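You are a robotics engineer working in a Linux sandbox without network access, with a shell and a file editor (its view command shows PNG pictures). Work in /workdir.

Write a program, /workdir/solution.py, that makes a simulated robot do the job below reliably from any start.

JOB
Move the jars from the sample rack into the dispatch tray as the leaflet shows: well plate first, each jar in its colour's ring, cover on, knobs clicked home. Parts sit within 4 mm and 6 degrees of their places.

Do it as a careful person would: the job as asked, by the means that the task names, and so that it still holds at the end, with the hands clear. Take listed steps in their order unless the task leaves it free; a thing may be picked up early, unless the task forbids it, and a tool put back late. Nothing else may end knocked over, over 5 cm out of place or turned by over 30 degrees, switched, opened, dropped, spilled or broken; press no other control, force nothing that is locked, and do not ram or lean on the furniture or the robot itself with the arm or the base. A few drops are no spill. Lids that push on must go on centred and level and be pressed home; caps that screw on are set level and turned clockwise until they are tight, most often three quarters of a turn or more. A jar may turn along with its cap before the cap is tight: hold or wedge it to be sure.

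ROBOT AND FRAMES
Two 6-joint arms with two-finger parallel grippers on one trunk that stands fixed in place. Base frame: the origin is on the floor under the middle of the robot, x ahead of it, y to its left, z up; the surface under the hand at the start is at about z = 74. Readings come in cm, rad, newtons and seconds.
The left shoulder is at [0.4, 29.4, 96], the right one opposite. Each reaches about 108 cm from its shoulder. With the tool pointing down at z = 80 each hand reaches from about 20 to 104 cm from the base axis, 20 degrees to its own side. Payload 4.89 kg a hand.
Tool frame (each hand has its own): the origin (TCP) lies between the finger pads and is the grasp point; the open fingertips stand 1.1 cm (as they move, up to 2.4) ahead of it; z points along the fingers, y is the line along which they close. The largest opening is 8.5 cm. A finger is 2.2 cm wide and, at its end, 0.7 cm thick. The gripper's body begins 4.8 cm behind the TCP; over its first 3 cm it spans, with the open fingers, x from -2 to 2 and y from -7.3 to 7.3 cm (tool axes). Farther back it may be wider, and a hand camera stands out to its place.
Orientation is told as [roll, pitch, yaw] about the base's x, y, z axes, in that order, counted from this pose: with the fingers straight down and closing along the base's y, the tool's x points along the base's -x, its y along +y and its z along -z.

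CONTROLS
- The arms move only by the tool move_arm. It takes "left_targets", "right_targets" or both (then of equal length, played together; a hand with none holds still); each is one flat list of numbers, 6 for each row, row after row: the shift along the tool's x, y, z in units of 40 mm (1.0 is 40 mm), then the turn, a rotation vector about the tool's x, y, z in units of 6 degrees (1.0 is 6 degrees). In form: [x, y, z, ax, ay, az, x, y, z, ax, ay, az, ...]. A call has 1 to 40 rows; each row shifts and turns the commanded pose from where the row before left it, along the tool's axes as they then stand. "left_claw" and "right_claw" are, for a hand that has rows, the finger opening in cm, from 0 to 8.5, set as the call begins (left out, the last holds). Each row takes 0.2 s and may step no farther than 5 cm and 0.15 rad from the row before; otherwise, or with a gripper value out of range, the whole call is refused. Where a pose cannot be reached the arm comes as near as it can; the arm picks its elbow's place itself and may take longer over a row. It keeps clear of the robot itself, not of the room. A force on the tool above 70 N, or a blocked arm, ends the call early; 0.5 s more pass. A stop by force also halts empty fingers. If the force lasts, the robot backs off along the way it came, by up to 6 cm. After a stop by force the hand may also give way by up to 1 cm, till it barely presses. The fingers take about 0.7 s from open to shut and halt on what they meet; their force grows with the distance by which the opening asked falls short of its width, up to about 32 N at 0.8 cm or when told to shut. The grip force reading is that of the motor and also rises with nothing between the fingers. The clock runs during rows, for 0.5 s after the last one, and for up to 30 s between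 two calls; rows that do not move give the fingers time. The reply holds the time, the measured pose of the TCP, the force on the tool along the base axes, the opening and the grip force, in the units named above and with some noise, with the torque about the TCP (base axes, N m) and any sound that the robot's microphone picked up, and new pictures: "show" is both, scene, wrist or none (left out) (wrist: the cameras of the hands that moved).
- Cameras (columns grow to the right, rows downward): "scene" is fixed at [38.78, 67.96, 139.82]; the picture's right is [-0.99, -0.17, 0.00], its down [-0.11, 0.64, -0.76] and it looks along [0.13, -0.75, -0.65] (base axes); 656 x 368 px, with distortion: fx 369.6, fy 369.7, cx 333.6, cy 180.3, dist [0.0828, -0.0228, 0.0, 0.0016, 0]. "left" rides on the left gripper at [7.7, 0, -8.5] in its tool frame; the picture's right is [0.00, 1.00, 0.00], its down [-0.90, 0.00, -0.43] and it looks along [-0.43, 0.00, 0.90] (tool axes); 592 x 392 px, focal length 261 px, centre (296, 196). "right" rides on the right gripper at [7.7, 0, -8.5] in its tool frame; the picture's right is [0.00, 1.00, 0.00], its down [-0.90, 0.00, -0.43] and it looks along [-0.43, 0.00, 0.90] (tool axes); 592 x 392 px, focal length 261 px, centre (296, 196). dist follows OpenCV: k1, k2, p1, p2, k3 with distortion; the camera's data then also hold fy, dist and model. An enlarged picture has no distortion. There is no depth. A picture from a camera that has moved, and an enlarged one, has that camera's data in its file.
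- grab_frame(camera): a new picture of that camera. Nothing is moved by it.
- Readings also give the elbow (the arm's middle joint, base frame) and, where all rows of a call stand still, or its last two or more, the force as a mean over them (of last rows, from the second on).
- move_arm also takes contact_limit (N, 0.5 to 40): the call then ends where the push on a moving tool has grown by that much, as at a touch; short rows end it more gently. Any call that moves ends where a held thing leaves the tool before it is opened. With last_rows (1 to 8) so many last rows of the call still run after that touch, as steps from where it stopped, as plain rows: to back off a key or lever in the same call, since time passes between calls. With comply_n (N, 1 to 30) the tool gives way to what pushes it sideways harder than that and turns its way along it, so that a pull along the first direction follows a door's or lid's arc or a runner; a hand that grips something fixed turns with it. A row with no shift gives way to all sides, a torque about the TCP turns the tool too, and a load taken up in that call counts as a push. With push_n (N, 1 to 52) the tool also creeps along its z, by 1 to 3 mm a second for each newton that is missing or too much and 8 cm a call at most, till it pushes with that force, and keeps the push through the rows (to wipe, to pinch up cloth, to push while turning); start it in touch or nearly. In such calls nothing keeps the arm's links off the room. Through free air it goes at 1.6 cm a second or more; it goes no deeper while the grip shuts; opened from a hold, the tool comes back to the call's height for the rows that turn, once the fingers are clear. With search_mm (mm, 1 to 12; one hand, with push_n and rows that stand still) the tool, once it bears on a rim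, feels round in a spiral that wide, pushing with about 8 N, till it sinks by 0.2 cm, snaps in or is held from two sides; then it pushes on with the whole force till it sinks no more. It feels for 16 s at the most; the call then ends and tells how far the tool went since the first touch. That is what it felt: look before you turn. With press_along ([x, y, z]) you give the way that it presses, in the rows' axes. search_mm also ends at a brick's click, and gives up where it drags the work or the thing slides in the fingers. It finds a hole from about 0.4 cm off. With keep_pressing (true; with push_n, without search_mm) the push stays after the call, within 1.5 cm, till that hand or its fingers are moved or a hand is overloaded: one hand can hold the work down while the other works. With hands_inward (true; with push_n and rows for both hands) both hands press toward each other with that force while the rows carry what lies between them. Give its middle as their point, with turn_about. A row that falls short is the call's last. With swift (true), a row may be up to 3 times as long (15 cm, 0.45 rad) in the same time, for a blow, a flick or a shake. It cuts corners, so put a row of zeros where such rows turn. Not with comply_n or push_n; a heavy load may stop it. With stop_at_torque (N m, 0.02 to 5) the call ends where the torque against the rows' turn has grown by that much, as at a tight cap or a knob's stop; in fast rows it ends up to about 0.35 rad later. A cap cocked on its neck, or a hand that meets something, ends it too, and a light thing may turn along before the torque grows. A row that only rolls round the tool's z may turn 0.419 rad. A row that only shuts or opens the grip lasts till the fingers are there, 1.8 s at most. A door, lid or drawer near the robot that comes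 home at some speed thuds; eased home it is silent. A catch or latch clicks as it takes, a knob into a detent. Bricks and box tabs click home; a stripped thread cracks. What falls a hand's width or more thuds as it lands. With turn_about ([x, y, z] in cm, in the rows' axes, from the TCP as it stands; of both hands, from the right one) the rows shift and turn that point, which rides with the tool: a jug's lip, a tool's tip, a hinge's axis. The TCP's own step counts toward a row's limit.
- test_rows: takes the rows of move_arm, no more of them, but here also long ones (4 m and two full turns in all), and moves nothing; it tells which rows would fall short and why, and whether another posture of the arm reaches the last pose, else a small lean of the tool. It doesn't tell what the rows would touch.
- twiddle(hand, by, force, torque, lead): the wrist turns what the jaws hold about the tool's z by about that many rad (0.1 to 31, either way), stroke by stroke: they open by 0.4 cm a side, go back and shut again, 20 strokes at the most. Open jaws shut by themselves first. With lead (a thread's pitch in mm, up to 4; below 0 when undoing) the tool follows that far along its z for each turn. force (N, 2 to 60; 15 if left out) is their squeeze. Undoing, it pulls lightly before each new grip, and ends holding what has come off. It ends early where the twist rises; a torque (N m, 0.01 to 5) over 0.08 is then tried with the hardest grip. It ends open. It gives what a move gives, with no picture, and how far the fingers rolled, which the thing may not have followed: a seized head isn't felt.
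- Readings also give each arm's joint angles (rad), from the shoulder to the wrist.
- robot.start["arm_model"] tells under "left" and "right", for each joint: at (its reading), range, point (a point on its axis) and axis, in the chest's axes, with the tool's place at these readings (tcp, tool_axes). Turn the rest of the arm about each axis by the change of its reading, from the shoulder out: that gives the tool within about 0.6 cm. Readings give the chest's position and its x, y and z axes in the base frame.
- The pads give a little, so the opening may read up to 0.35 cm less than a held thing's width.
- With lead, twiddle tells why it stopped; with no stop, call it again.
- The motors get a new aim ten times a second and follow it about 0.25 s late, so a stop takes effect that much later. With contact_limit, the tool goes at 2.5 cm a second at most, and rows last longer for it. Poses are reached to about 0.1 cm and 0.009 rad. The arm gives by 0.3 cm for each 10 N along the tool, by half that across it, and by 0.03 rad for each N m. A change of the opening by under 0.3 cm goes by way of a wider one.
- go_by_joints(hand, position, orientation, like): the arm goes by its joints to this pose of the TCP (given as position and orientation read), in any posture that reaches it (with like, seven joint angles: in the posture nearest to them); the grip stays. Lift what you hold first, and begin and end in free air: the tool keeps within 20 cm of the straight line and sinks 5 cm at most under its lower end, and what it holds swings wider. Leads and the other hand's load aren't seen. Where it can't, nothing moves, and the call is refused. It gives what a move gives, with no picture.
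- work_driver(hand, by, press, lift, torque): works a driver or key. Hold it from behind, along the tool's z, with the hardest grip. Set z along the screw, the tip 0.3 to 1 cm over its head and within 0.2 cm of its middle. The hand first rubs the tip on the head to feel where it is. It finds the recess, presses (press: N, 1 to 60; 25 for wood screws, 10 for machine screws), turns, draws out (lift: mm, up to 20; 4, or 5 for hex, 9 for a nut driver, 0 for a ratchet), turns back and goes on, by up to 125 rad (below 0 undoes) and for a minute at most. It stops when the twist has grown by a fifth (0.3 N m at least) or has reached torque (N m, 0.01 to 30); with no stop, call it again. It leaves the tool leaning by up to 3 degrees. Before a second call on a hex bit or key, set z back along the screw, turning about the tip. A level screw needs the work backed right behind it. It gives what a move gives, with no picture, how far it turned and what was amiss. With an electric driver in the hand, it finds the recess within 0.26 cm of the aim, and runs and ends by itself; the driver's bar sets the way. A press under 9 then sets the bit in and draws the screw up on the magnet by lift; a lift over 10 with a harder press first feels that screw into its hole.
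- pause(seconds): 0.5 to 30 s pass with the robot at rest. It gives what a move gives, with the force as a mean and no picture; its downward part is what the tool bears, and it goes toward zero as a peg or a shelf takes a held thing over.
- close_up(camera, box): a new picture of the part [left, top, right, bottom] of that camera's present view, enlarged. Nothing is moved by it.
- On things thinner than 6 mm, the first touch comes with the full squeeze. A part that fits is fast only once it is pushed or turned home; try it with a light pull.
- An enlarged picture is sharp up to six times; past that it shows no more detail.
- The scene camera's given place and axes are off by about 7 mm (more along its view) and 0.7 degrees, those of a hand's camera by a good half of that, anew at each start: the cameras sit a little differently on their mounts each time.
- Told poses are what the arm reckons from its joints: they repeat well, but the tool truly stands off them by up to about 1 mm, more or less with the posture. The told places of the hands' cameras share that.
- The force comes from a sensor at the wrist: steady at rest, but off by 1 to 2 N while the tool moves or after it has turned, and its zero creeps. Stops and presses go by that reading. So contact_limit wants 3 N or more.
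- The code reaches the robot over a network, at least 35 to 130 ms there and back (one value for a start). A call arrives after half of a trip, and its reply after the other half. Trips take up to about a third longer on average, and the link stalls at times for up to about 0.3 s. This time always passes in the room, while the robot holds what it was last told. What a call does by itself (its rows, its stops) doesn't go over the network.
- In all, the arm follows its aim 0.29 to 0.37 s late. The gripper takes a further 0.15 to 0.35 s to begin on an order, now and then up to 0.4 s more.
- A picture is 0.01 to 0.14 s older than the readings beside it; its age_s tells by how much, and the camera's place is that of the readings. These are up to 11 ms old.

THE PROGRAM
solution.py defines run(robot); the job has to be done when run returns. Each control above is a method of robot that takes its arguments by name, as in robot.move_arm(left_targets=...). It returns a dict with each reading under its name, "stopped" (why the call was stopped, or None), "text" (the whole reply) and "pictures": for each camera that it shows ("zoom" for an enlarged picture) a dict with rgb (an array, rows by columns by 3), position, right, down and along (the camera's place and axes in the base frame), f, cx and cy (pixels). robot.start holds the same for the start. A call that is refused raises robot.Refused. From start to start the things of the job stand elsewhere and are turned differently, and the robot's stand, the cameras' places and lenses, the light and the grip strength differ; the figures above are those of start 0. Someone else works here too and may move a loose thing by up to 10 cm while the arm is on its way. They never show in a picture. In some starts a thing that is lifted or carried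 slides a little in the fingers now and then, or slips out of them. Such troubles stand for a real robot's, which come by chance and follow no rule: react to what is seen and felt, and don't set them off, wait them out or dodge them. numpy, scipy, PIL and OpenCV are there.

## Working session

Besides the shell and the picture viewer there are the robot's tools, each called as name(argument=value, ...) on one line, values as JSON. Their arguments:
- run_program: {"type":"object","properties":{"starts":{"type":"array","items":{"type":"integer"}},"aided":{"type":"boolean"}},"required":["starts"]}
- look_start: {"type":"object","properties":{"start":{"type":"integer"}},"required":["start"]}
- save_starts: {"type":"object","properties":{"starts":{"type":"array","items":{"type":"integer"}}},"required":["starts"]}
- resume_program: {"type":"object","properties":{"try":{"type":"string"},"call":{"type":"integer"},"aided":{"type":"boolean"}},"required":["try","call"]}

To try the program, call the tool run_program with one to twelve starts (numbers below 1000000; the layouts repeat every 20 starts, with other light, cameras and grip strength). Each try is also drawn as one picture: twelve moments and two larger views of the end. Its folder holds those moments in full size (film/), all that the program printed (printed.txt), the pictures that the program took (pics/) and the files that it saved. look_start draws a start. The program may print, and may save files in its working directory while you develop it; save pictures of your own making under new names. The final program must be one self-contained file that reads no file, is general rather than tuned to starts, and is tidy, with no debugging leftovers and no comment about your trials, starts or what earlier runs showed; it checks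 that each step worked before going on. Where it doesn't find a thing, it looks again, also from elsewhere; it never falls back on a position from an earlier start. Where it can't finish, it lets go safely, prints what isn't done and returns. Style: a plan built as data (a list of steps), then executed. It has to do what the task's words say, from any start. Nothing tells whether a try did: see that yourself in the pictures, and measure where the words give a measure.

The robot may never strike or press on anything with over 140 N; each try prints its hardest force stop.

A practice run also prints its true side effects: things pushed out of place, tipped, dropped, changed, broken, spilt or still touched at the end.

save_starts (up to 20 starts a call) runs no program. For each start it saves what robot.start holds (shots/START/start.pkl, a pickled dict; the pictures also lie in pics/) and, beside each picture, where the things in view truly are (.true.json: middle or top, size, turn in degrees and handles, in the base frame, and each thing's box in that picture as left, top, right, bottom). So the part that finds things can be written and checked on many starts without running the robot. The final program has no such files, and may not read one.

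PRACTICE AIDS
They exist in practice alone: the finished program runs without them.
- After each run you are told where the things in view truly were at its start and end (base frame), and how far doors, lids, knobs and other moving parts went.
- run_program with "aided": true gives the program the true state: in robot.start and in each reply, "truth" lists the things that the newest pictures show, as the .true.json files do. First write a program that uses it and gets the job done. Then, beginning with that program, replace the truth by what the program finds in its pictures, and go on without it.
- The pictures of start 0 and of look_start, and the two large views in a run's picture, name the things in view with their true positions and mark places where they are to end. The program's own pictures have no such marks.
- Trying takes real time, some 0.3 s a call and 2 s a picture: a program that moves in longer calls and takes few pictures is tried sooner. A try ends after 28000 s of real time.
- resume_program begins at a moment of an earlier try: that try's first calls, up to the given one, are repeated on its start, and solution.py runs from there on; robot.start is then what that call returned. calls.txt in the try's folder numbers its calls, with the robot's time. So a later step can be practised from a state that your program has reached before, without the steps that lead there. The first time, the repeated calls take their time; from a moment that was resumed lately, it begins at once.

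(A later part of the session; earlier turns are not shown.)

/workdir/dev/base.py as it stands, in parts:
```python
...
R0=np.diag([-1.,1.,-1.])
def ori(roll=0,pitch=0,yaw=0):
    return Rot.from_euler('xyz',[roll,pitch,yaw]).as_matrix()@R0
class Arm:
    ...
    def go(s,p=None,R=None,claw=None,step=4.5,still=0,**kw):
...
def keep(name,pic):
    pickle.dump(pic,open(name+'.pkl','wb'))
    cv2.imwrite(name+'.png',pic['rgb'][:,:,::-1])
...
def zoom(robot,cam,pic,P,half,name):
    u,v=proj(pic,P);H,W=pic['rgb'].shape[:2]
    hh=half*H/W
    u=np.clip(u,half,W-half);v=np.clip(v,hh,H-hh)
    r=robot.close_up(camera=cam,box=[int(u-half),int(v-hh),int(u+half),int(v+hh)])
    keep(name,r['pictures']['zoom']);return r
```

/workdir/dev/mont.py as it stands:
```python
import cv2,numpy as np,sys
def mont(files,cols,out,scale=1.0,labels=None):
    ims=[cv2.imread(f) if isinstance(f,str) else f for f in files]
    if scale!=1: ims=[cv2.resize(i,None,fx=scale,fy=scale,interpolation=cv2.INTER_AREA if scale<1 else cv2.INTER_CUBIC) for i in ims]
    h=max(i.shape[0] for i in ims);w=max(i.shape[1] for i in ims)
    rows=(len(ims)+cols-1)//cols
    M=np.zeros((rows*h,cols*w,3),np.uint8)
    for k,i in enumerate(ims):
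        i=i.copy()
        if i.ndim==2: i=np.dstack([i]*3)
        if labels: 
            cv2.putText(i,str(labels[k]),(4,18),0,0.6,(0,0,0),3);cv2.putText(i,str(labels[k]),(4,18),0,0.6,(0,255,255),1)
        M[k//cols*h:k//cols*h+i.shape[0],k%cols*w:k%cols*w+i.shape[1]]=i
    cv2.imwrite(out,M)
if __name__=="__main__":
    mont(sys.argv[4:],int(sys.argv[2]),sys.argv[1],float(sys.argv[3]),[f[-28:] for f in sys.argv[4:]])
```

View /workdir/view/a.png

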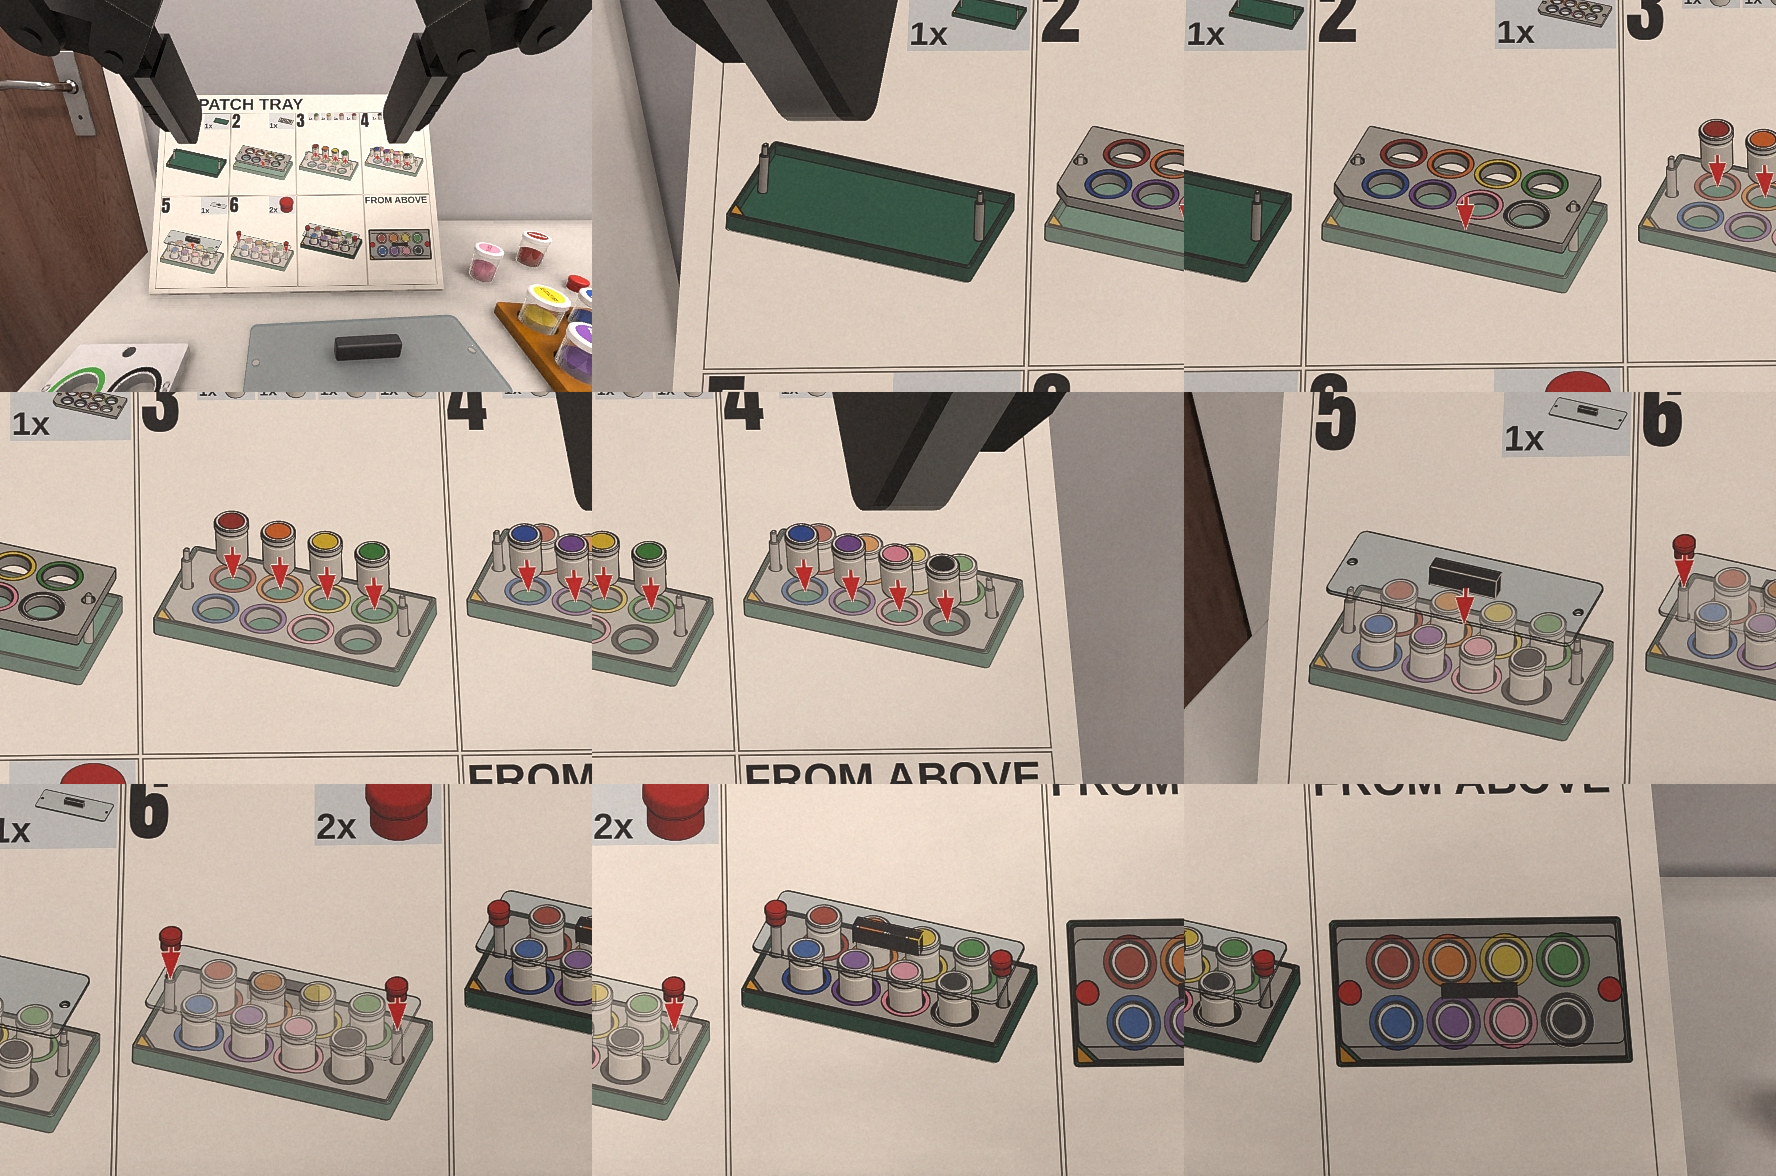

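View /workdir/view/b.png

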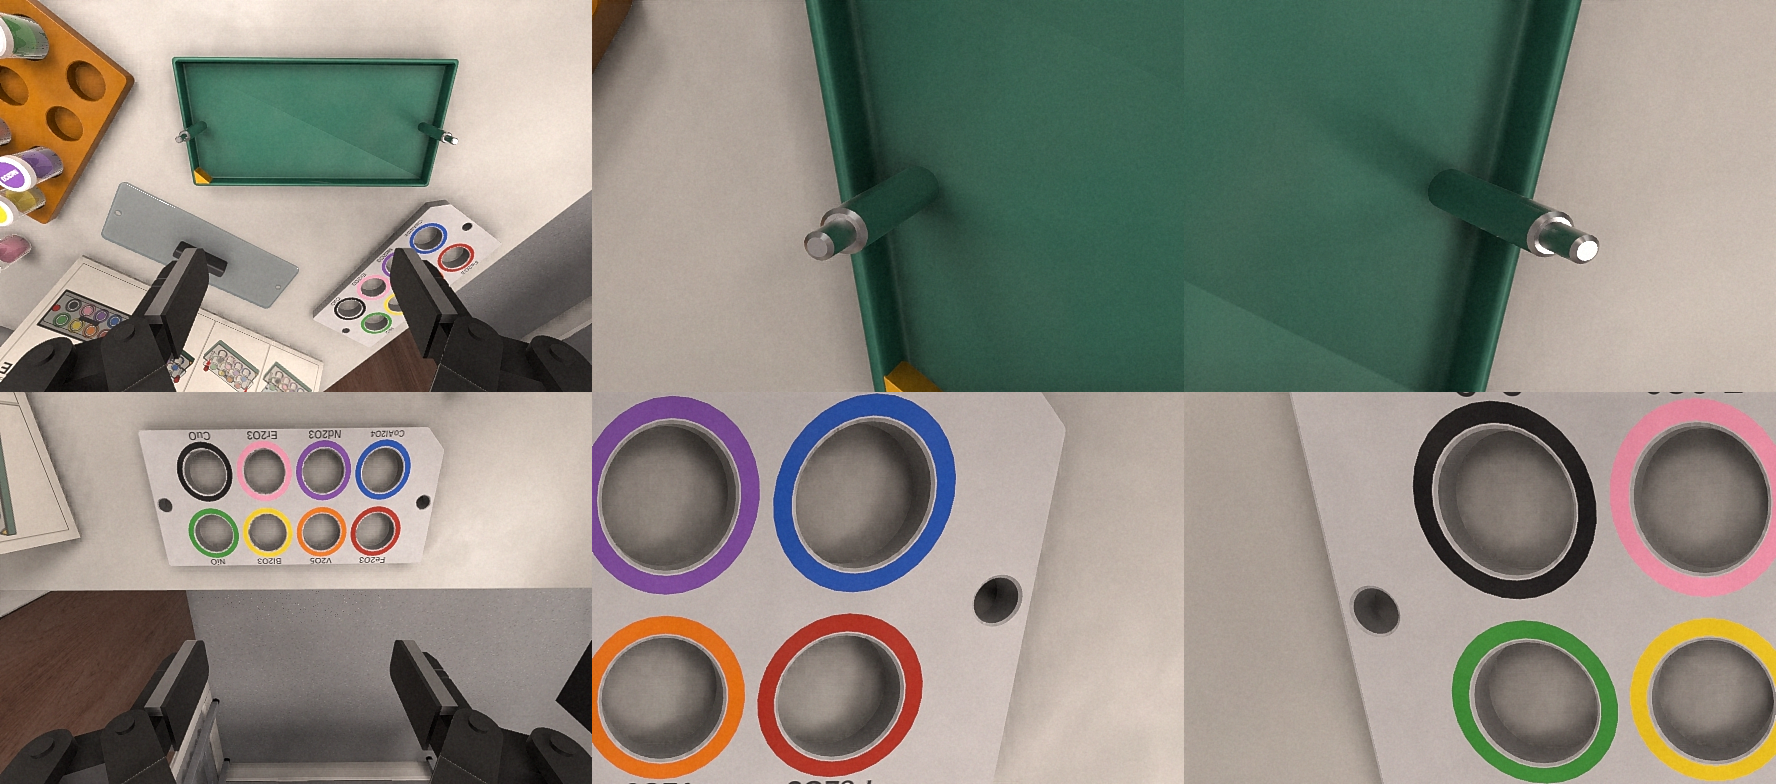

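View /workdir/view/c.png

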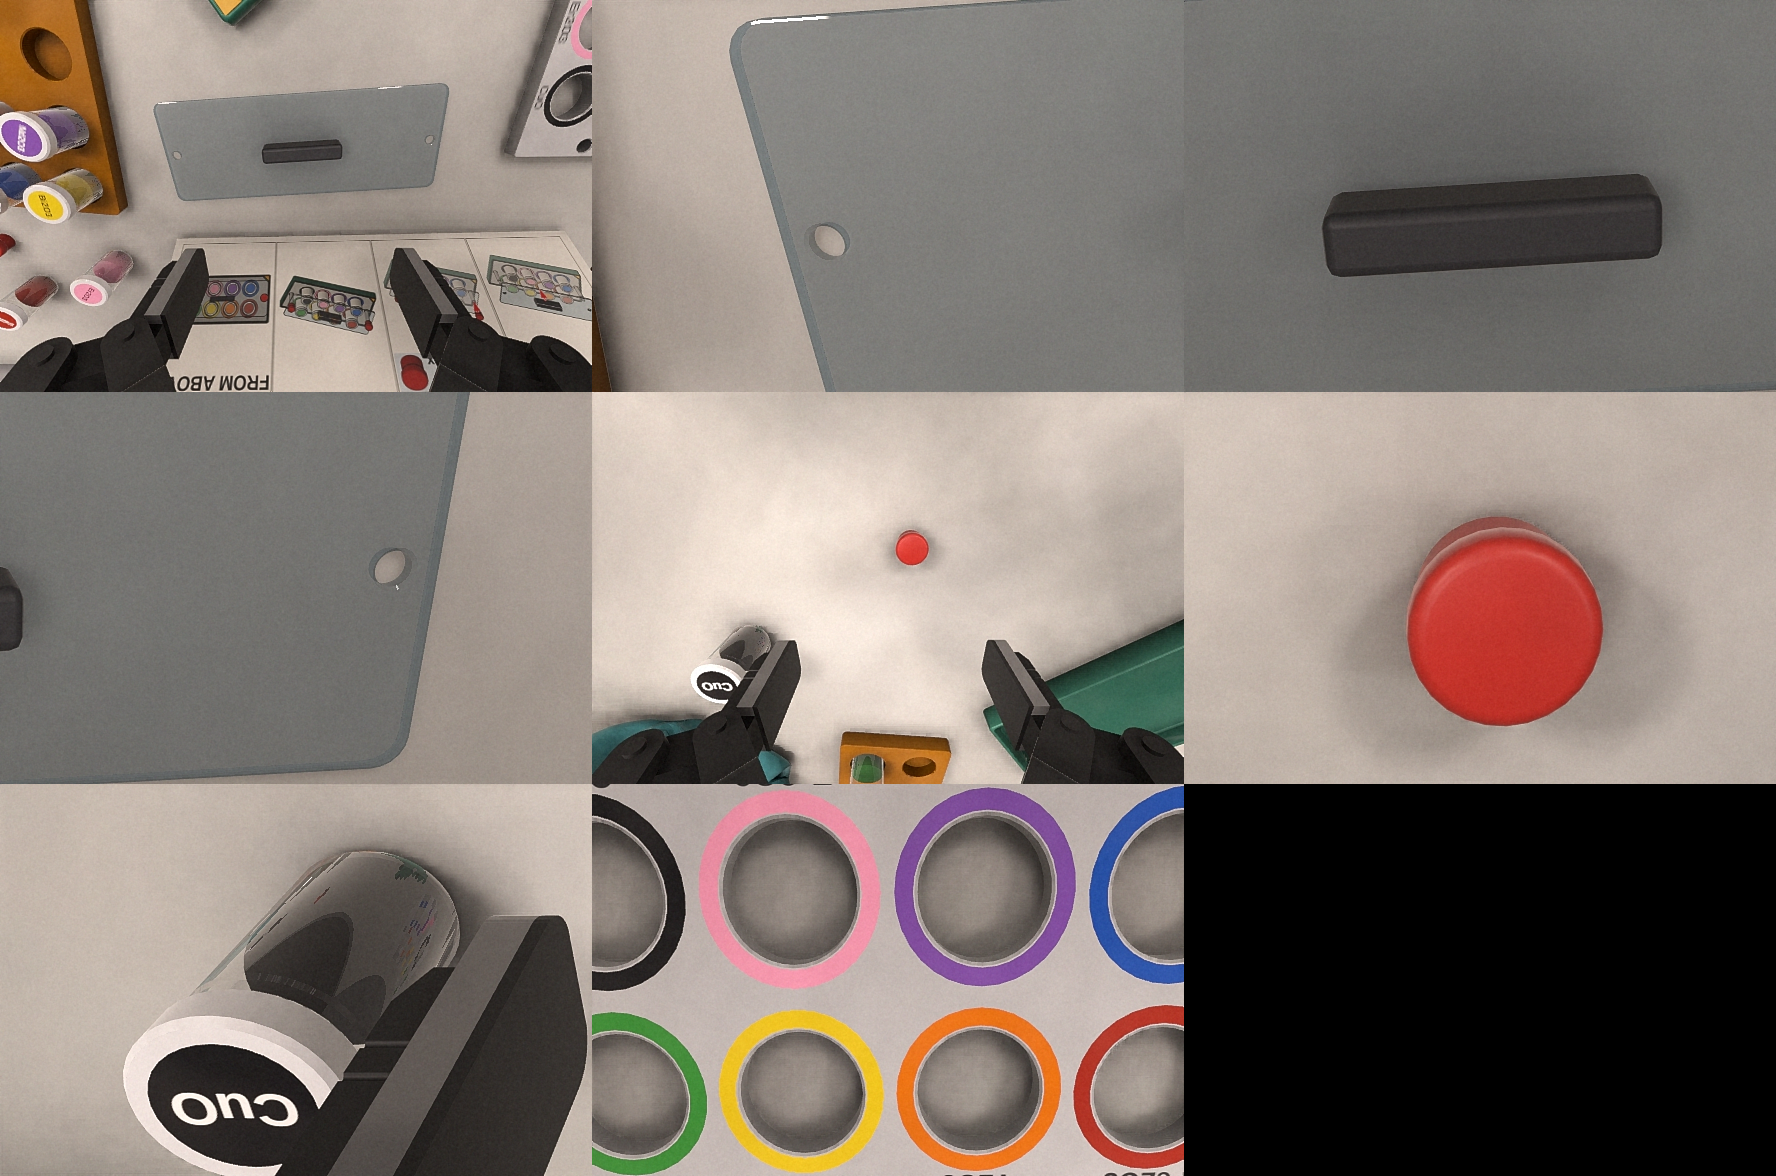

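```bash
cd /workdir; for i in $(seq 0 19); do python3 - <<E
import json
print($i,[{k:v for k,v in json.load(open(f'shots/$i/pics/000_{c}.json')).items() if k in ('f','cx','cy','dist','fy','model')} for c in ('left','right','scene')])
E
done; python3 - <<'E'
import sys
sys.path.insert(0,'dev')
from mont import mont
mont([f'shots/{i}/pics/000_left.png' for i in range(20)],4,f'view/a.png',0.8,list(range(20)))
import pickle,numpy as np
from base import *
for i in range(0,20,3):
    s=pickle.load(open(f'shots/{i}/start.pkl','rb'))
    for side in ('left','right'):
        c=s['pictures'][side];R=ori(*s[side+'_orientation']);p=np.array(s[side+'_position'])
        print(i,side,(R.T@(c['position']-p)).round(2),(R.T@c['along']).round(4),(R.T@c['right']).round(4),c['rgb'].shape)
E
cat dev/base.py > solution.py; cat >> solution.py <<'E'
def run(robot):
    L=Arm(robot,'left')
    def shot(n):
        r=robot.grab_frame(camera='left');keep(n,r['pictures']['left']);return r['pictures']['left']
    def look(P,dist,yaw,pitch=0,roll=0):
        R=ori(0,0,np.radians(yaw))@R0@ori(np.radians(roll),np.radians(pitch),0)
        d=np.array([-0.25,0,0.97])
        p=np.array(P)-R@(np.array([7.7,0,-8.5])+d*dist)
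        r=L.go(p,R,still=3);print((L.mp-L.p).round(3),Rot.from_matrix(L.mR@L.R.T).as_rotvec().round(4),r['time_s'],r['left_force'])
    P=[54.2,27.4,75.4]
    for i,(d,y,pi,ro) in enumerate([(30,0,0,0),(22,45,0,0),(22,90,0,0),(34,90,0,0),(24,135,0,0),(24,90,-20,0),(24,0,0,20),(22,-45,0,0),(22,-90,0,0),(26,-90,20,0)]):
        look(P,d,y,pi,ro);p=shot(f'P{i}');zoom(robot,'left',p,P,min(290,4300/d),f'P{i}z')
        if i in(2,8):
            for s in (-1,1): zoom(robot,'left',p,np.array([54.2+s*11.5,27.4,75]),60,f'P{i}e{s}')
    T=np.array([43.9,3.9,76]);dd=np.array([np.cos(np.radians(126)),np.sin(np.radians(126)),0])
    L.go(L.p+[0,0,6])
    for i,(d,y,pi,ro) in enumerate([(24,-144,0,0),(26,-100,0,0),(28,-54,0,0),(24,36,0,0),(34,36,0,0),(28,36,-35,0),(26,80,0,0)]):
        look(T,d,y,pi,ro);p=shot(f'T{i}');zoom(robot,'left',p,T,min(290,4600/d),f'T{i}z')
        for s in (-1,1): zoom(robot,'left',p,T+s*11.8*dd+[0,0,3.5],49,f'T{i}e{s}')
        if i in (0,5): zoom(robot,'left',p,T-12*dd-np.cross([0,0,1],dd)*5.5,49,f'T{i}c')
    L.go([50,10,95],ori(0,0,0))
    for k in range(6):
        r=robot.pause(seconds=0.5);print(r['time_s'],r['left_position'],r['left_orientation'],r['left_force'])
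    for d in [(0.03,0,0)]*4+[(0,0.03,0)]*4+[(0,-0.03,0)]*4+[(0,0,0.03)]*3+[(0,0,-0.03)]*3:
        r=L.go(L.p+d);print(L.p,r['time_s'],r['left_position'],r['left_orientation'],r['left_force'])
    for w in (8.5,6,4,2,0):
        r=L.go(claw=w,still=4);print(w,r['left_gripper_width'],r['left_gripper_force'],r['time_s']);shot(f'G{w}')
    r=robot.test_rows(left_targets=[-15,0,0,0,0,0]);print(r)
    r=robot.test_rows(left_targets=[-1,0,0,0,0,0]);print(r)
E
```

```text
0 [{'f': 261.4, 'cx': 296.0, 'cy': 196.0}, {'f': 261.4, 'cx': 296.0, 'cy': 196.0}, {'f': 369.6, 'cx': 333.6, 'cy': 180.3, 'fy': 369.7, 'dist': [0.0828, -0.0228, 0.0, 0.0016, 0], 'model': 'radial'}]
1 [{'f': 261.4, 'cx': 296.0, 'cy': 196.0}, {'f': 261.4, 'cx': 296.0, 'cy': 196.0}, {'f': 493.5, 'cx': 333.6, 'cy': 180.3, 'fy': 493.6, 'dist': [0.0828, -0.0228, 0.0, 0.0016, 0], 'model': 'radial'}]
2 [{'f': 261.4, 'cx': 296.0, 'cy': 196.0}, {'f': 261.4, 'cx': 296.0, 'cy': 196.0}, {'f': 488.5, 'cx': 333.6, 'cy': 180.3, 'fy': 488.6, 'dist': [0.0828, -0.0228, 0.0, 0.0016, 0], 'model': 'radial'}]
3 [{'f': 261.4, 'cx': 296.0, 'cy': 196.0}, {'f': 261.4, 'cx': 296.0, 'cy': 196.0}, {'f': 468.0, 'cx': 333.6, 'cy': 180.3, 'fy': 468.2, 'dist': [0.0828, -0.0228, 0.0, 0.0016, 0], 'model': 'radial'}]
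4 [{'f': 261.4, 'cx': 296.0, 'cy': 196.0}, {'f': 261.4, 'cx': 296.0, 'cy': 196.0}, {'f': 493.5, 'cx': 333.6, 'cy': 180.3, 'fy': 493.6, 'dist': [0.0828, -0.0228, 0.0, 0.0016, 0], 'model': 'radial'}]
5 [{'f': 261.4, 'cx': 296.0, 'cy': 196.0}, {'f': 261.4, 'cx': 296.0, 'cy': 196.0}, {'f': 335.5, 'cx': 333.6, 'cy': 180.3, 'fy': 335.6, 'dist': [0.0828, -0.0228, 0.0, 0.0016, 0], 'model': 'radial'}]
6 [{'f': 261.4, 'cx': 296.0, 'cy': 196.0}, {'f': 261.4, 'cx': 296.0, 'cy': 196.0}, {'f': 317.2, 'cx': 333.6, 'cy': 180.3, 'fy': 317.3, 'dist': [0.0828, -0.0228, 0.0, 0.0016, 0], 'model': 'radial'}]
7 [{'f': 261.4, 'cx': 296.0, 'cy': 196.0}, {'f': 261.4, 'cx': 296.0, 'cy': 196.0}, {'f': 378.5, 'cx': 333.6, 'cy': 180.3, 'fy': 378.6, 'dist': [0.0828, -0.0228, 0.0, 0.0016, 0], 'model': 'radial'}]
8 [{'f': 261.4, 'cx': 296.0, 'cy': 196.0}, {'f': 261.4, 'cx': 296.0, 'cy': 196.0}, {'f': 493.5, 'cx': 333.6, 'cy': 180.3, 'fy': 493.6, 'dist': [0.0828, -0.0228, 0.0, 0.0016, 0], 'model': 'radial'}]
9 [{'f': 261.4, 'cx': 296.0, 'cy': 196.0}, {'f': 261.4, 'cx': 296.0, 'cy': 196.0}, {'f': 413.9, 'cx': 333.6, 'cy': 180.3, 'fy': 414.0, 'dist': [0.0828, -0.0228, 0.0, 0.0016, 0], 'model': 'radial'}]
10 [{'f': 261.4, 'cx': 296.0, 'cy': 196.0}, {'f': 261.4, 'cx': 296.0, 'cy': 196.0}, {'f': 493.5, 'cx': 333.6, 'cy': 180.3, 'fy': 493.6, 'dist': [0.0828, -0.0228, 0.0, 0.0016, 0], 'model': 'radial'}]
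11 [{'f': 261.4, 'cx': 296.0, 'cy': 196.0}, {'f': 261.4, 'cx': 296.0, 'cy': 196.0}, {'f': 355.1, 'cx': 333.6, 'cy': 180.3, 'fy': 355.2, 'dist': [0.0828, -0.0228, 0.0, 0.0016, 0], 'model': 'radial'}]
12 [{'f': 261.4, 'cx': 296.0, 'cy': 196.0}, {'f': 261.4, 'cx': 296.0, 'cy': 196.0}, {'f': 493.5, 'cx': 333.6, 'cy': 180.3, 'fy': 493.6, 'dist': [0.0828, -0.0228, 0.0, 0.0016, 0], 'model': 'radial'}]
13 [{'f': 261.4, 'cx': 296.0, 'cy': 196.0}, {'f': 261.4, 'cx': 296.0, 'cy': 196.0}, {'f': 438.0, 'cx': 333.6, 'cy': 180.3, 'fy': 438.1, 'dist': [0.0828, -0.0228, 0.0, 0.0016, 0], 'model': 'radial'}]
14 [{'f': 261.4, 'cx': 296.0, 'cy': 196.0}, {'f': 261.4, 'cx': 296.0, 'cy': 196.0}, {'f': 493.5, 'cx': 333.6, 'cy': 180.3, 'fy': 493.6, 'dist': [0.0828, -0.0228, 0.0, 0.0016, 0], 'model': 'radial'}]
15 [{'f': 261.4, 'cx': 296.0, 'cy': 196.0}, {'f': 261.4, 'cx': 296.0, 'cy': 196.0}, {'f': 493.5, 'cx': 333.6, 'cy': 180.3, 'fy': 493.6, 'dist': [0.0828, -0.0228, 0.0, 0.0016, 0], 'model': 'radial'}]
16 [{'f': 261.4, 'cx': 296.0, 'cy': 196.0}, {'f': 261.4, 'cx': 296.0, 'cy': 196.0}, {'f': 436.0, 'cx': 333.6, 'cy': 180.3, 'fy': 436.1, 'dist': [0.0828, -0.0228, 0.0, 0.0016, 0], 'model': 'radial'}]
17 [{'f': 261.4, 'cx': 296.0, 'cy': 196.0}, {'f': 261.4, 'cx': 296.0, 'cy': 196.0}, {'f': 376.2, 'cx': 333.6, 'cy': 180.3, 'fy': 376.3, 'dist': [0.0828, -0.0228, 0.0, 0.0016, 0], 'model': 'radial'}]
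18 [{'f': 261.4, 'cx': 296.0, 'cy': 196.0}, {'f': 261.4, 'cx': 296.0, 'cy': 196.0}, {'f': 493.5, 'cx': 333.6, 'cy': 180.3, 'fy': 493.6, 'dist': [0.0828, -0.0228, 0.0, 0.0016, 0], 'model': 'radial'}]
19 [{'f': 261.4, 'cx': 296.0, 'cy': 196.0}, {'f': 261.4, 'cx': 296.0, 'cy': 196.0}, {'f': 368.6, 'cx': 333.6, 'cy': 180.3, 'fy': 368.7, 'dist': [0.0828, -0.0228, 0.0, 0.0016, 0], 'model': 'radial'}]
0 left [ 7.55  0.06 -8.48] [-0.4289  0.0016  0.9033] [ 0.0014  1.     -0.0011] (392, 592, 3)
0 right [ 7.69  0.04 -8.5 ] [-4.295e-01  8.000e-04  9.030e-01] [ 8.e-04  1.e+00 -4.e-04] (392, 592, 3)
3 left [ 7.76  0.07 -8.47] [-4.296e-01 -5.000e-04  9.030e-01] [-4.e-04  1.e+00  4.e-04] (392, 592, 3)
3 right [ 7.72  0.01 -8.51] [-4.305e-01 -2.000e-04  9.025e-01] [1.e-04 1.e+00 2.e-04] (392, 592, 3)
6 left [ 7.78 -0.12 -8.46] [-0.4308  0.0017  0.9024] [ 0.0018  1.     -0.001 ] (392, 592, 3)
6 right [ 7.7  -0.02 -8.49] [-4.301e-01  8.000e-04  9.028e-01] [ 1.6e-03  1.0e+00 -2.0e-04] (392, 592, 3)
9 left [ 7.65  0.1  -8.36] [-0.4305 -0.0012  0.9026] [-3.0e-04  1.0e+00  1.2e-03] (392, 592, 3)
9 right [ 7.68  0.03 -8.5 ] [-4.304e-01 -9.000e-04  9.027e-01] [-1.e-04  1.e+00  9.e-04] (392, 592, 3)
12 left [ 7.76  0.1  -8.46] [-4.295e-01 -1.000e-04  9.031e-01] [6.e-04 1.e+00 5.e-04] (392, 592, 3)
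12 right [ 7.58 -0.03 -8.18] [-0.4306  0.001   0.9025] [ 1.4e-03  1.0e+00 -4.0e-04] (392, 592, 3)
15 left [ 7.55  0.05 -8.49] [-0.4297  0.      0.903 ] [-1.7e-03  1.0e+00 -8.0e-04] (392, 592, 3)
15 right [ 7.63  0.   -8.48] [-4.292e-01  9.000e-04  9.032e-01] [-2.e-04  1.e+00 -1.e-03] (392, 592, 3)
18 left [ 7.66  0.13 -8.46] [-0.4298  0.      0.9029] [3.e-04 1.e+00 1.e-04] (392, 592, 3)
18 right [ 7.7   0.03 -8.51] [-4.303e-01 -1.000e-04  9.028e-01] [0.e+00 1.e+00 1.e-04] (392, 592, 3)
```

run_program(starts=[0], aided=true)

```text
start 0: the program ran to its end; ended at 91 s after 109 calls; force stops 0; side effects: none; picture: runs/003_start0/film.png
truly, at the start (base frame, cm): dispatch tray middle [43.9, 3.9, 77.6], turned 126.0 degrees; well plate middle [54.2, 27.4, 74.7], turned 1.0 degrees; red powder jar middle [83.5, -29.1, 76.6], turned -131.0 degrees; orange powder jar middle [63.8, -23.4, 77.0], turned -120.0 degrees; yellow powder jar middle [69.8, -18.5, 77.0], turned -5.0 degrees; green powder jar middle [52.8, -22.3, 77.0], turned -166.0 degrees; blue powder jar middle [69.2, -24.0, 77.0], turned -97.0 degrees; purple powder jar middle [64.3, -17.9, 77.0], turned -28.0 degrees; pink powder jar middle [79.9, -18.8, 76.6], turned -42.0 degrees; black powder jar middle [37.7, -31.8, 76.6], turned -91.0 degrees; jar cover middle [66.5, 2.3, 75.3], turned -86.0 degrees; press knob middle [77.1, -30.7, 74.9], turned 59.0 degrees; press knob middle [29.3, -18.5, 74.9], turned 54.0 degrees; teal t-shirt middle [56.9, -43.6, 78.6], its own corners (two of the hem, then the upper outer ends) [[66.7, -47.9, 74.2], [63.5, -46.0, 74.1], [66.6, -39.6, 77.1], [66.5, -41.0, 74.4]], the middle of its top edge [51.0, -41.4, 81.9], 12% lying open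; leaflet middle [85.7, 10.0, 87.3], turned -89.0 degrees; sample rack middle [61.3, -20.4, 74.8], turned -6.0 degrees
truly, at the end (base frame, cm): dispatch tray middle [43.9, 3.9, 77.6], turned 126.0 degrees; well plate middle [54.2, 27.4, 74.7], turned 1.0 degrees; red powder jar middle [83.5, -29.1, 76.6], turned -131.0 degrees; orange powder jar middle [63.8, -23.4, 77.0], turned -120.0 degrees; yellow powder jar middle [69.8, -18.5, 77.0], turned -5.0 degrees; green powder jar middle [52.8, -22.3, 77.0], turned -166.0 degrees; blue powder jar middle [69.2, -24.0, 77.0], turned -97.0 degrees; purple powder jar middle [64.3, -17.9, 77.0], turned -28.0 degrees; pink powder jar middle [79.9, -18.8, 76.6], turned -42.0 degrees; black powder jar middle [37.7, -31.8, 76.6], turned -91.0 degrees; jar cover middle [66.5, 2.3, 75.3], turned -86.0 degrees; press knob middle [77.1, -30.7, 74.9], turned 59.0 degrees; press knob middle [29.3, -18.5, 74.9], turned 54.0 degrees; teal t-shirt middle [56.9, -43.6, 78.6], its own corners (two of the hem, then the upper outer ends) [[66.7, -47.9, 74.2], [63.5, -46.0, 74.1], [66.6, -39.6, 77.1], [66.5, -41.0, 74.4]], the middle of its top edge [51.0, -41.4, 81.9], 12% lying open; leaflet middle [85.7, 10.0, 87.3], turned -89.0 degrees; sample rack middle [61.3, -20.4, 74.8], turned -6.0 degrees
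74.0, 75.5]}], 'pictures': {}}
{'stopped': None, 'text': 'every row is in reach', 'every row is in reach': '', 'truth': [{'name': 'dispatch tray', 'centre': [43.9, 3.9, 77.6], 'size': [26.8, 13.0, 7.2], 'yaw': 126.0, 'tilt': 0, 'foot_top_z': [74.0, 81.2]}, {'name': 'well plate', 'centre': [54.2, 27.4, 74.7], 'size': [25.8, 12.0, 1.4], 'yaw': 1.0, 'tilt': 0, 'foot_top_z': [74.0, 75.4]}, {'name': 'red powder jar', 'centre': [83.5, -29.1, 76.6], 'size': [3.6, 3.6, 5.2], 'yaw': -131.0, 'tilt': 0, 'foot_top_z': [74.0, 79.2]}, {'name': 'orange powder jar', 'centre': [63.8, -23.4, 77.0], 'size': [3.6, 3.6, 5.2], 'yaw': -120.0, 'tilt': 0, 'foot_top_z': [74.4, 79.6]}, {'name': 'yellow powder jar', 'centre': [69.8, -18.5, 77.0], 'size': [3.6, 3.6, 5.2], 'yaw': -5.0, 'tilt': 0, 'foot_top_z': [74.4, 79.6]}, {'name': 'green powder jar', 'centre': [52.8, -22.3, 77.0], 'size': [3.6, 3.6, 5.2], 'yaw': -166.0, 'tilt': 0, 'foot_top_z': [74.4, 79.6]}, {'name': 'blue powder jar', 'centre': [69.2, -24.0, 77.0], 'size': [3.6, 3.6, 5.2], 'yaw': -97.0, 'tilt': 0, 'foot_top_z': [74.4, 79.6]}, {'name': 'purple powder jar', 'centre': [64.3, -17.9, 77.0], 'size': [3.6, 3.6, 5.2], 'yaw': -28.0, 'tilt': 0, 'foot_top_z': [74.4, 79.6]}, {'name': 'pink powder jar', 'centre': [79.9, -18.8, 76.6], 'size': [3.6, 3.6, 5.2], 'yaw': -42.0, 'tilt': 0, 'foot_top_z': [74.0, 79.2]}, {'name': 'black powder jar', 'centre': [37.7, -31.8, 76.6], 'size': [3.6, 3.6, 5.2], 'yaw': -91.0, 'tilt': 0, 'foot_top_z': [74.0, 79.2]}, {'name': 'jar cover', 'centre': [66.5, 2.3, 75.3], 'size': [25.8, 9.6, 2.6], 'yaw': -86.0, 'tilt': 0, 'foot_top_z': [74.0, 76.6]}, {'name': 'press knob', 'centre': [77.1, -30.7, 74.9], 'size': [2.2, 2.2, 1.8], 'yaw': 59.0, 'tilt': 0, 'foot_top_z': [74.0, 75.8]}, {'name': 'press knob', 'centre': [29.3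, -18.5, 74.9], 'size': [2.2, 2.2, 1.8], 'yaw': 54.0, 'tilt': 0, 'foot_top_z': [74.0, 75.8]}, {'name': 'teal t-shirt', 'centre': [56.9, -43.6, 78.6], 'corners': [[48.2, -52.2, 80.8], [66.4, -53.8, 75.5], [64.9, -34.1, 74.5], [52.3, -31.8, 75.0]], 'top_z': 88.1, 'own_corners': [[66.7, -47.9, 74.2], [63.5, -46.0, 74.1], [66.6, -39.6, 77.1], [66.5, -41.0, 74.4]], 'lies_open': 0.12, 'neck': [51.0, -41.4, 81.9]}, {'name': 'leaflet', 'centre': [85.7, 10.0, 87.3], 'size': [42.0, 19.3, 26.5], 'yaw': -89.0, 'tilt': 0, 'foot_top_z': [74.0, 100.5]}, {'name': 'sample rack', 'centre': [61.3, -20.4, 74.8], 'size': [22.5, 11.5, 1.6], 'yaw': -6.0, 'tilt': 0, 'foot_top_z': [74.0, 75.5]}], 'pictures': {}}
```

```bash
cd /workdir; cat runs/003_start0/printed.txt | cut -c1-400
```

```text
[-0.01 -0.04  0.05] [0. 0. 0.] 2.6 [0.4, -0.2, -0.2]
[0.014 0.004 0.02 ] [ 0.      0.0028 -0.0034] 5.4 [0.3, -0.4, 1.1]
[ 0.02 -0.02  0.03] [-0.002  -0.      0.0002] 8.2 [1.4, -1.9, 1.5]
[-0.01 -0.08  0.05] [-0.002  -0.      0.0002] 10.7 [1.3, -0.9, 0.8]
[0.012 0.008 0.   ] [-0.0035  0.0007 -0.0002] 13.4 [1.7, -1.9, 1.8]
[-0.02  -0.022  0.06 ] [-0.0031 -0.0019  0.0015] 16.5 [1.9, -1.3, 1.8]
[-0.03  -0.085  0.021] [-0.0001 -0.001   0.004 ] 20.5 [0.5, -0.3, 0.1]
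[ 0.014 -0.054 -0.01 ] [ 0.0014 -0.0014  0.0034] 23.5 [-1.0, 0.1, -0.7]
[-0.01 -0.04  0.04] [0.     0.     0.0048] 26.3 [-0.7, 1.1, -1.1]
[-0.04  -0.084  0.079] [-0.0021 -0.0019  0.0031] 28.7 [-1.6, 0.8, -1.0]
[-0.055 -0.091  0.01 ] [ 0.0016  0.0012 -0.0017] 33.1 [-2.4, 2.1, -1.9]
[ 0.048 -0.078  0.05 ] [0.     0.     0.0003] 36.2 [-2.4, 1.2, -1.5]
[-0.011  0.006 -0.03 ] [0.     0.     0.0035] 39.2 [-1.1, 1.2, -1.1]
[-0.005 -0.079  0.06 ] [0.0004 0.0028 0.0017] 43.5 [0.6, -1.1, 0.7]
[-0.053 -0.05   0.04 ] [0.0004 0.0028 0.0017] 45.9 [0.6, -0.7, 0.1]
[-0.015 -0.076  0.033] [-0.0007 -0.0032  0.002 ] 48.8 [0.2, -0.4, 1.4]
[-0.048 -0.092  0.09 ] [-0.0026  0.0025 -0.0013] 52.1 [1.0, -1.7, 1.2]
56.5 [49.94, 9.94, 95.05] [-0.002, 0.003, 0.004] [0.1, -0.4, -0.7]
57.6 [49.94, 9.94, 95.05] [-0.002, 0.003, 0.004] [-0.1, -0.4, -0.5]
58.7 [49.94, 9.94, 95.05] [-0.002, 0.003, 0.004] [-0.1, -0.5, -0.6]
59.8 [49.94, 9.94, 95.05] [-0.002, 0.003, 0.004] [-0.1, -0.2, -0.2]
60.9 [49.94, 9.94, 95.05] [-0.002, 0.003, 0.004] [0.0, -0.2, -0.2]
62.0 [49.94, 9.94, 95.05] [-0.002, 0.003, 0.004] [-0.4, -0.6, -0.5]
[50.03 10.   95.  ] 62.9 [49.94, 9.94, 95.05] [-0.002, 0.003, 0.004] [-0.1, -0.4, -0.3]
[50.06 10.   95.  ] 63.9 [50.04, 9.98, 95.05] [-0.002, 0.003, 0.004] [-0.8, 0.1, -0.2]
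[50.09 10.   95.  ] 64.8 [50.04, 9.97, 95.05] [-0.002, 0.003, 0.004] [-0.8, -0.2, -0.3]
[50.12 10.   95.  ] 66.0 [50.04, 9.97, 95.05] [-0.002, 0.003, 0.004] [-0.9, 0.1, -0.4]
[50.12 10.03 95.  ] 66.9 [50.04, 9.97, 95.05] [-0.002, 0.003, 0.004] [-1.0, 0.2, -0.4]
[50.12 10.06 95.  ] 67.9 [50.04, 9.97, 95.05] [-0.002, 0.003, 0.004] [-1.0, 0.4, -0.3]
[50.12 10.09 95.  ] 68.8 [50.09, 10.05, 95.04] [-0.002, 0.003, 0.004] [-1.0, 0.3, -0.3]
[50.12 10.12 95.  ] 69.8 [50.09, 10.05, 95.04] [-0.002, 0.003, 0.004] [-1.1, 0.0, -0.4]
[50.12 10.09 95.  ] 70.7 [50.09, 10.05, 95.04] [-0.002, 0.003, 0.004] [-1.1, 0.2, -0.2]
[50.12 10.06 95.  ] 71.7 [50.09, 10.05, 95.04] [-0.002, 0.003, 0.004] [-1.1, 0.3, -0.4]
[50.12 10.03 95.  ] 72.7 [50.09, 10.05, 95.04] [-0.002, 0.003, 0.004] [-1.1, -0.1, -0.1]
[50.12 10.   95.  ] 73.6 [50.12, 9.92, 95.04] [-0.002, 0.003, 0.004] [-0.5, 0.7, -0.4]
[50.12 10.   95.03] 74.6 [50.13, 9.93, 95.04] [-0.002, 0.003, 0.004] [-0.7, 0.4, -0.2]
[50.12 10.   95.06] 75.5 [50.1, 9.95, 95.14] [-0.002, 0.003, 0.004] [-0.5, -0.1, -1.0]
[50.12 10.   95.09] 76.5 [50.11, 9.95, 95.14] [-0.002, 0.003, 0.004] [-0.6, 0.2, -0.8]
[50.12 10.   95.06] 77.5 [50.11, 9.95, 95.14] [-0.002, 0.003, 0.004] [-0.8, 0.8, -0.4]
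[50.12 10.   95.03] 78.4 [50.11, 9.95, 95.14] [-0.002, 0.003, 0.004] [-0.8, 0.5, -0.3]
[50.12 10.   95.  ] 79.4 [50.12, 9.93, 95.03] [-0.002, 0.003, 0.004] [-0.7, -0.2, -0.3]
8.5 8.51 0.0 81.1
6 6.05 0.1 83.6
4 4.03 0.1 86.1
2 2.03 0.0 88.4
0 0.0 22.5 90.7
{'stopped': None, 'text': 'left hand would fall short: row 1 (row 1: joint 3 at its end (1 is at the shoulder); short by 20.6 cm and 0.0 rad; no clear posture reaches the last pose from here)', 'left hand would fall short': 'row 1 (row 1: joint 3 at its end (1 is at the shoulder); short by 20.6 cm and 0.0 rad; no clear posture reaches the last pose from here)', 'truth': [{'name': 'dispatch tray', 
{'stopped': None, 'text': 'every row is in reach', 'every row is in reach': '', 'truth': [{'name': 'dispatch tray', 'centre': [43.9, 3.9, 77.6], 'size': [26.8, 13.0, 7.2], 'yaw': 126.0, 'tilt': 0, 'foot_top_z': [74.0, 81.2]}, {'name': 'well plate', 'centre': [54.2, 27.4, 74.7], 'size': [25.8, 12.0, 1.4], 'yaw': 1.0, 'tilt': 0, 'foot_top_z': [74.0, 75.4]}, {'name': 'red powder jar', 'centre': [83.5
```

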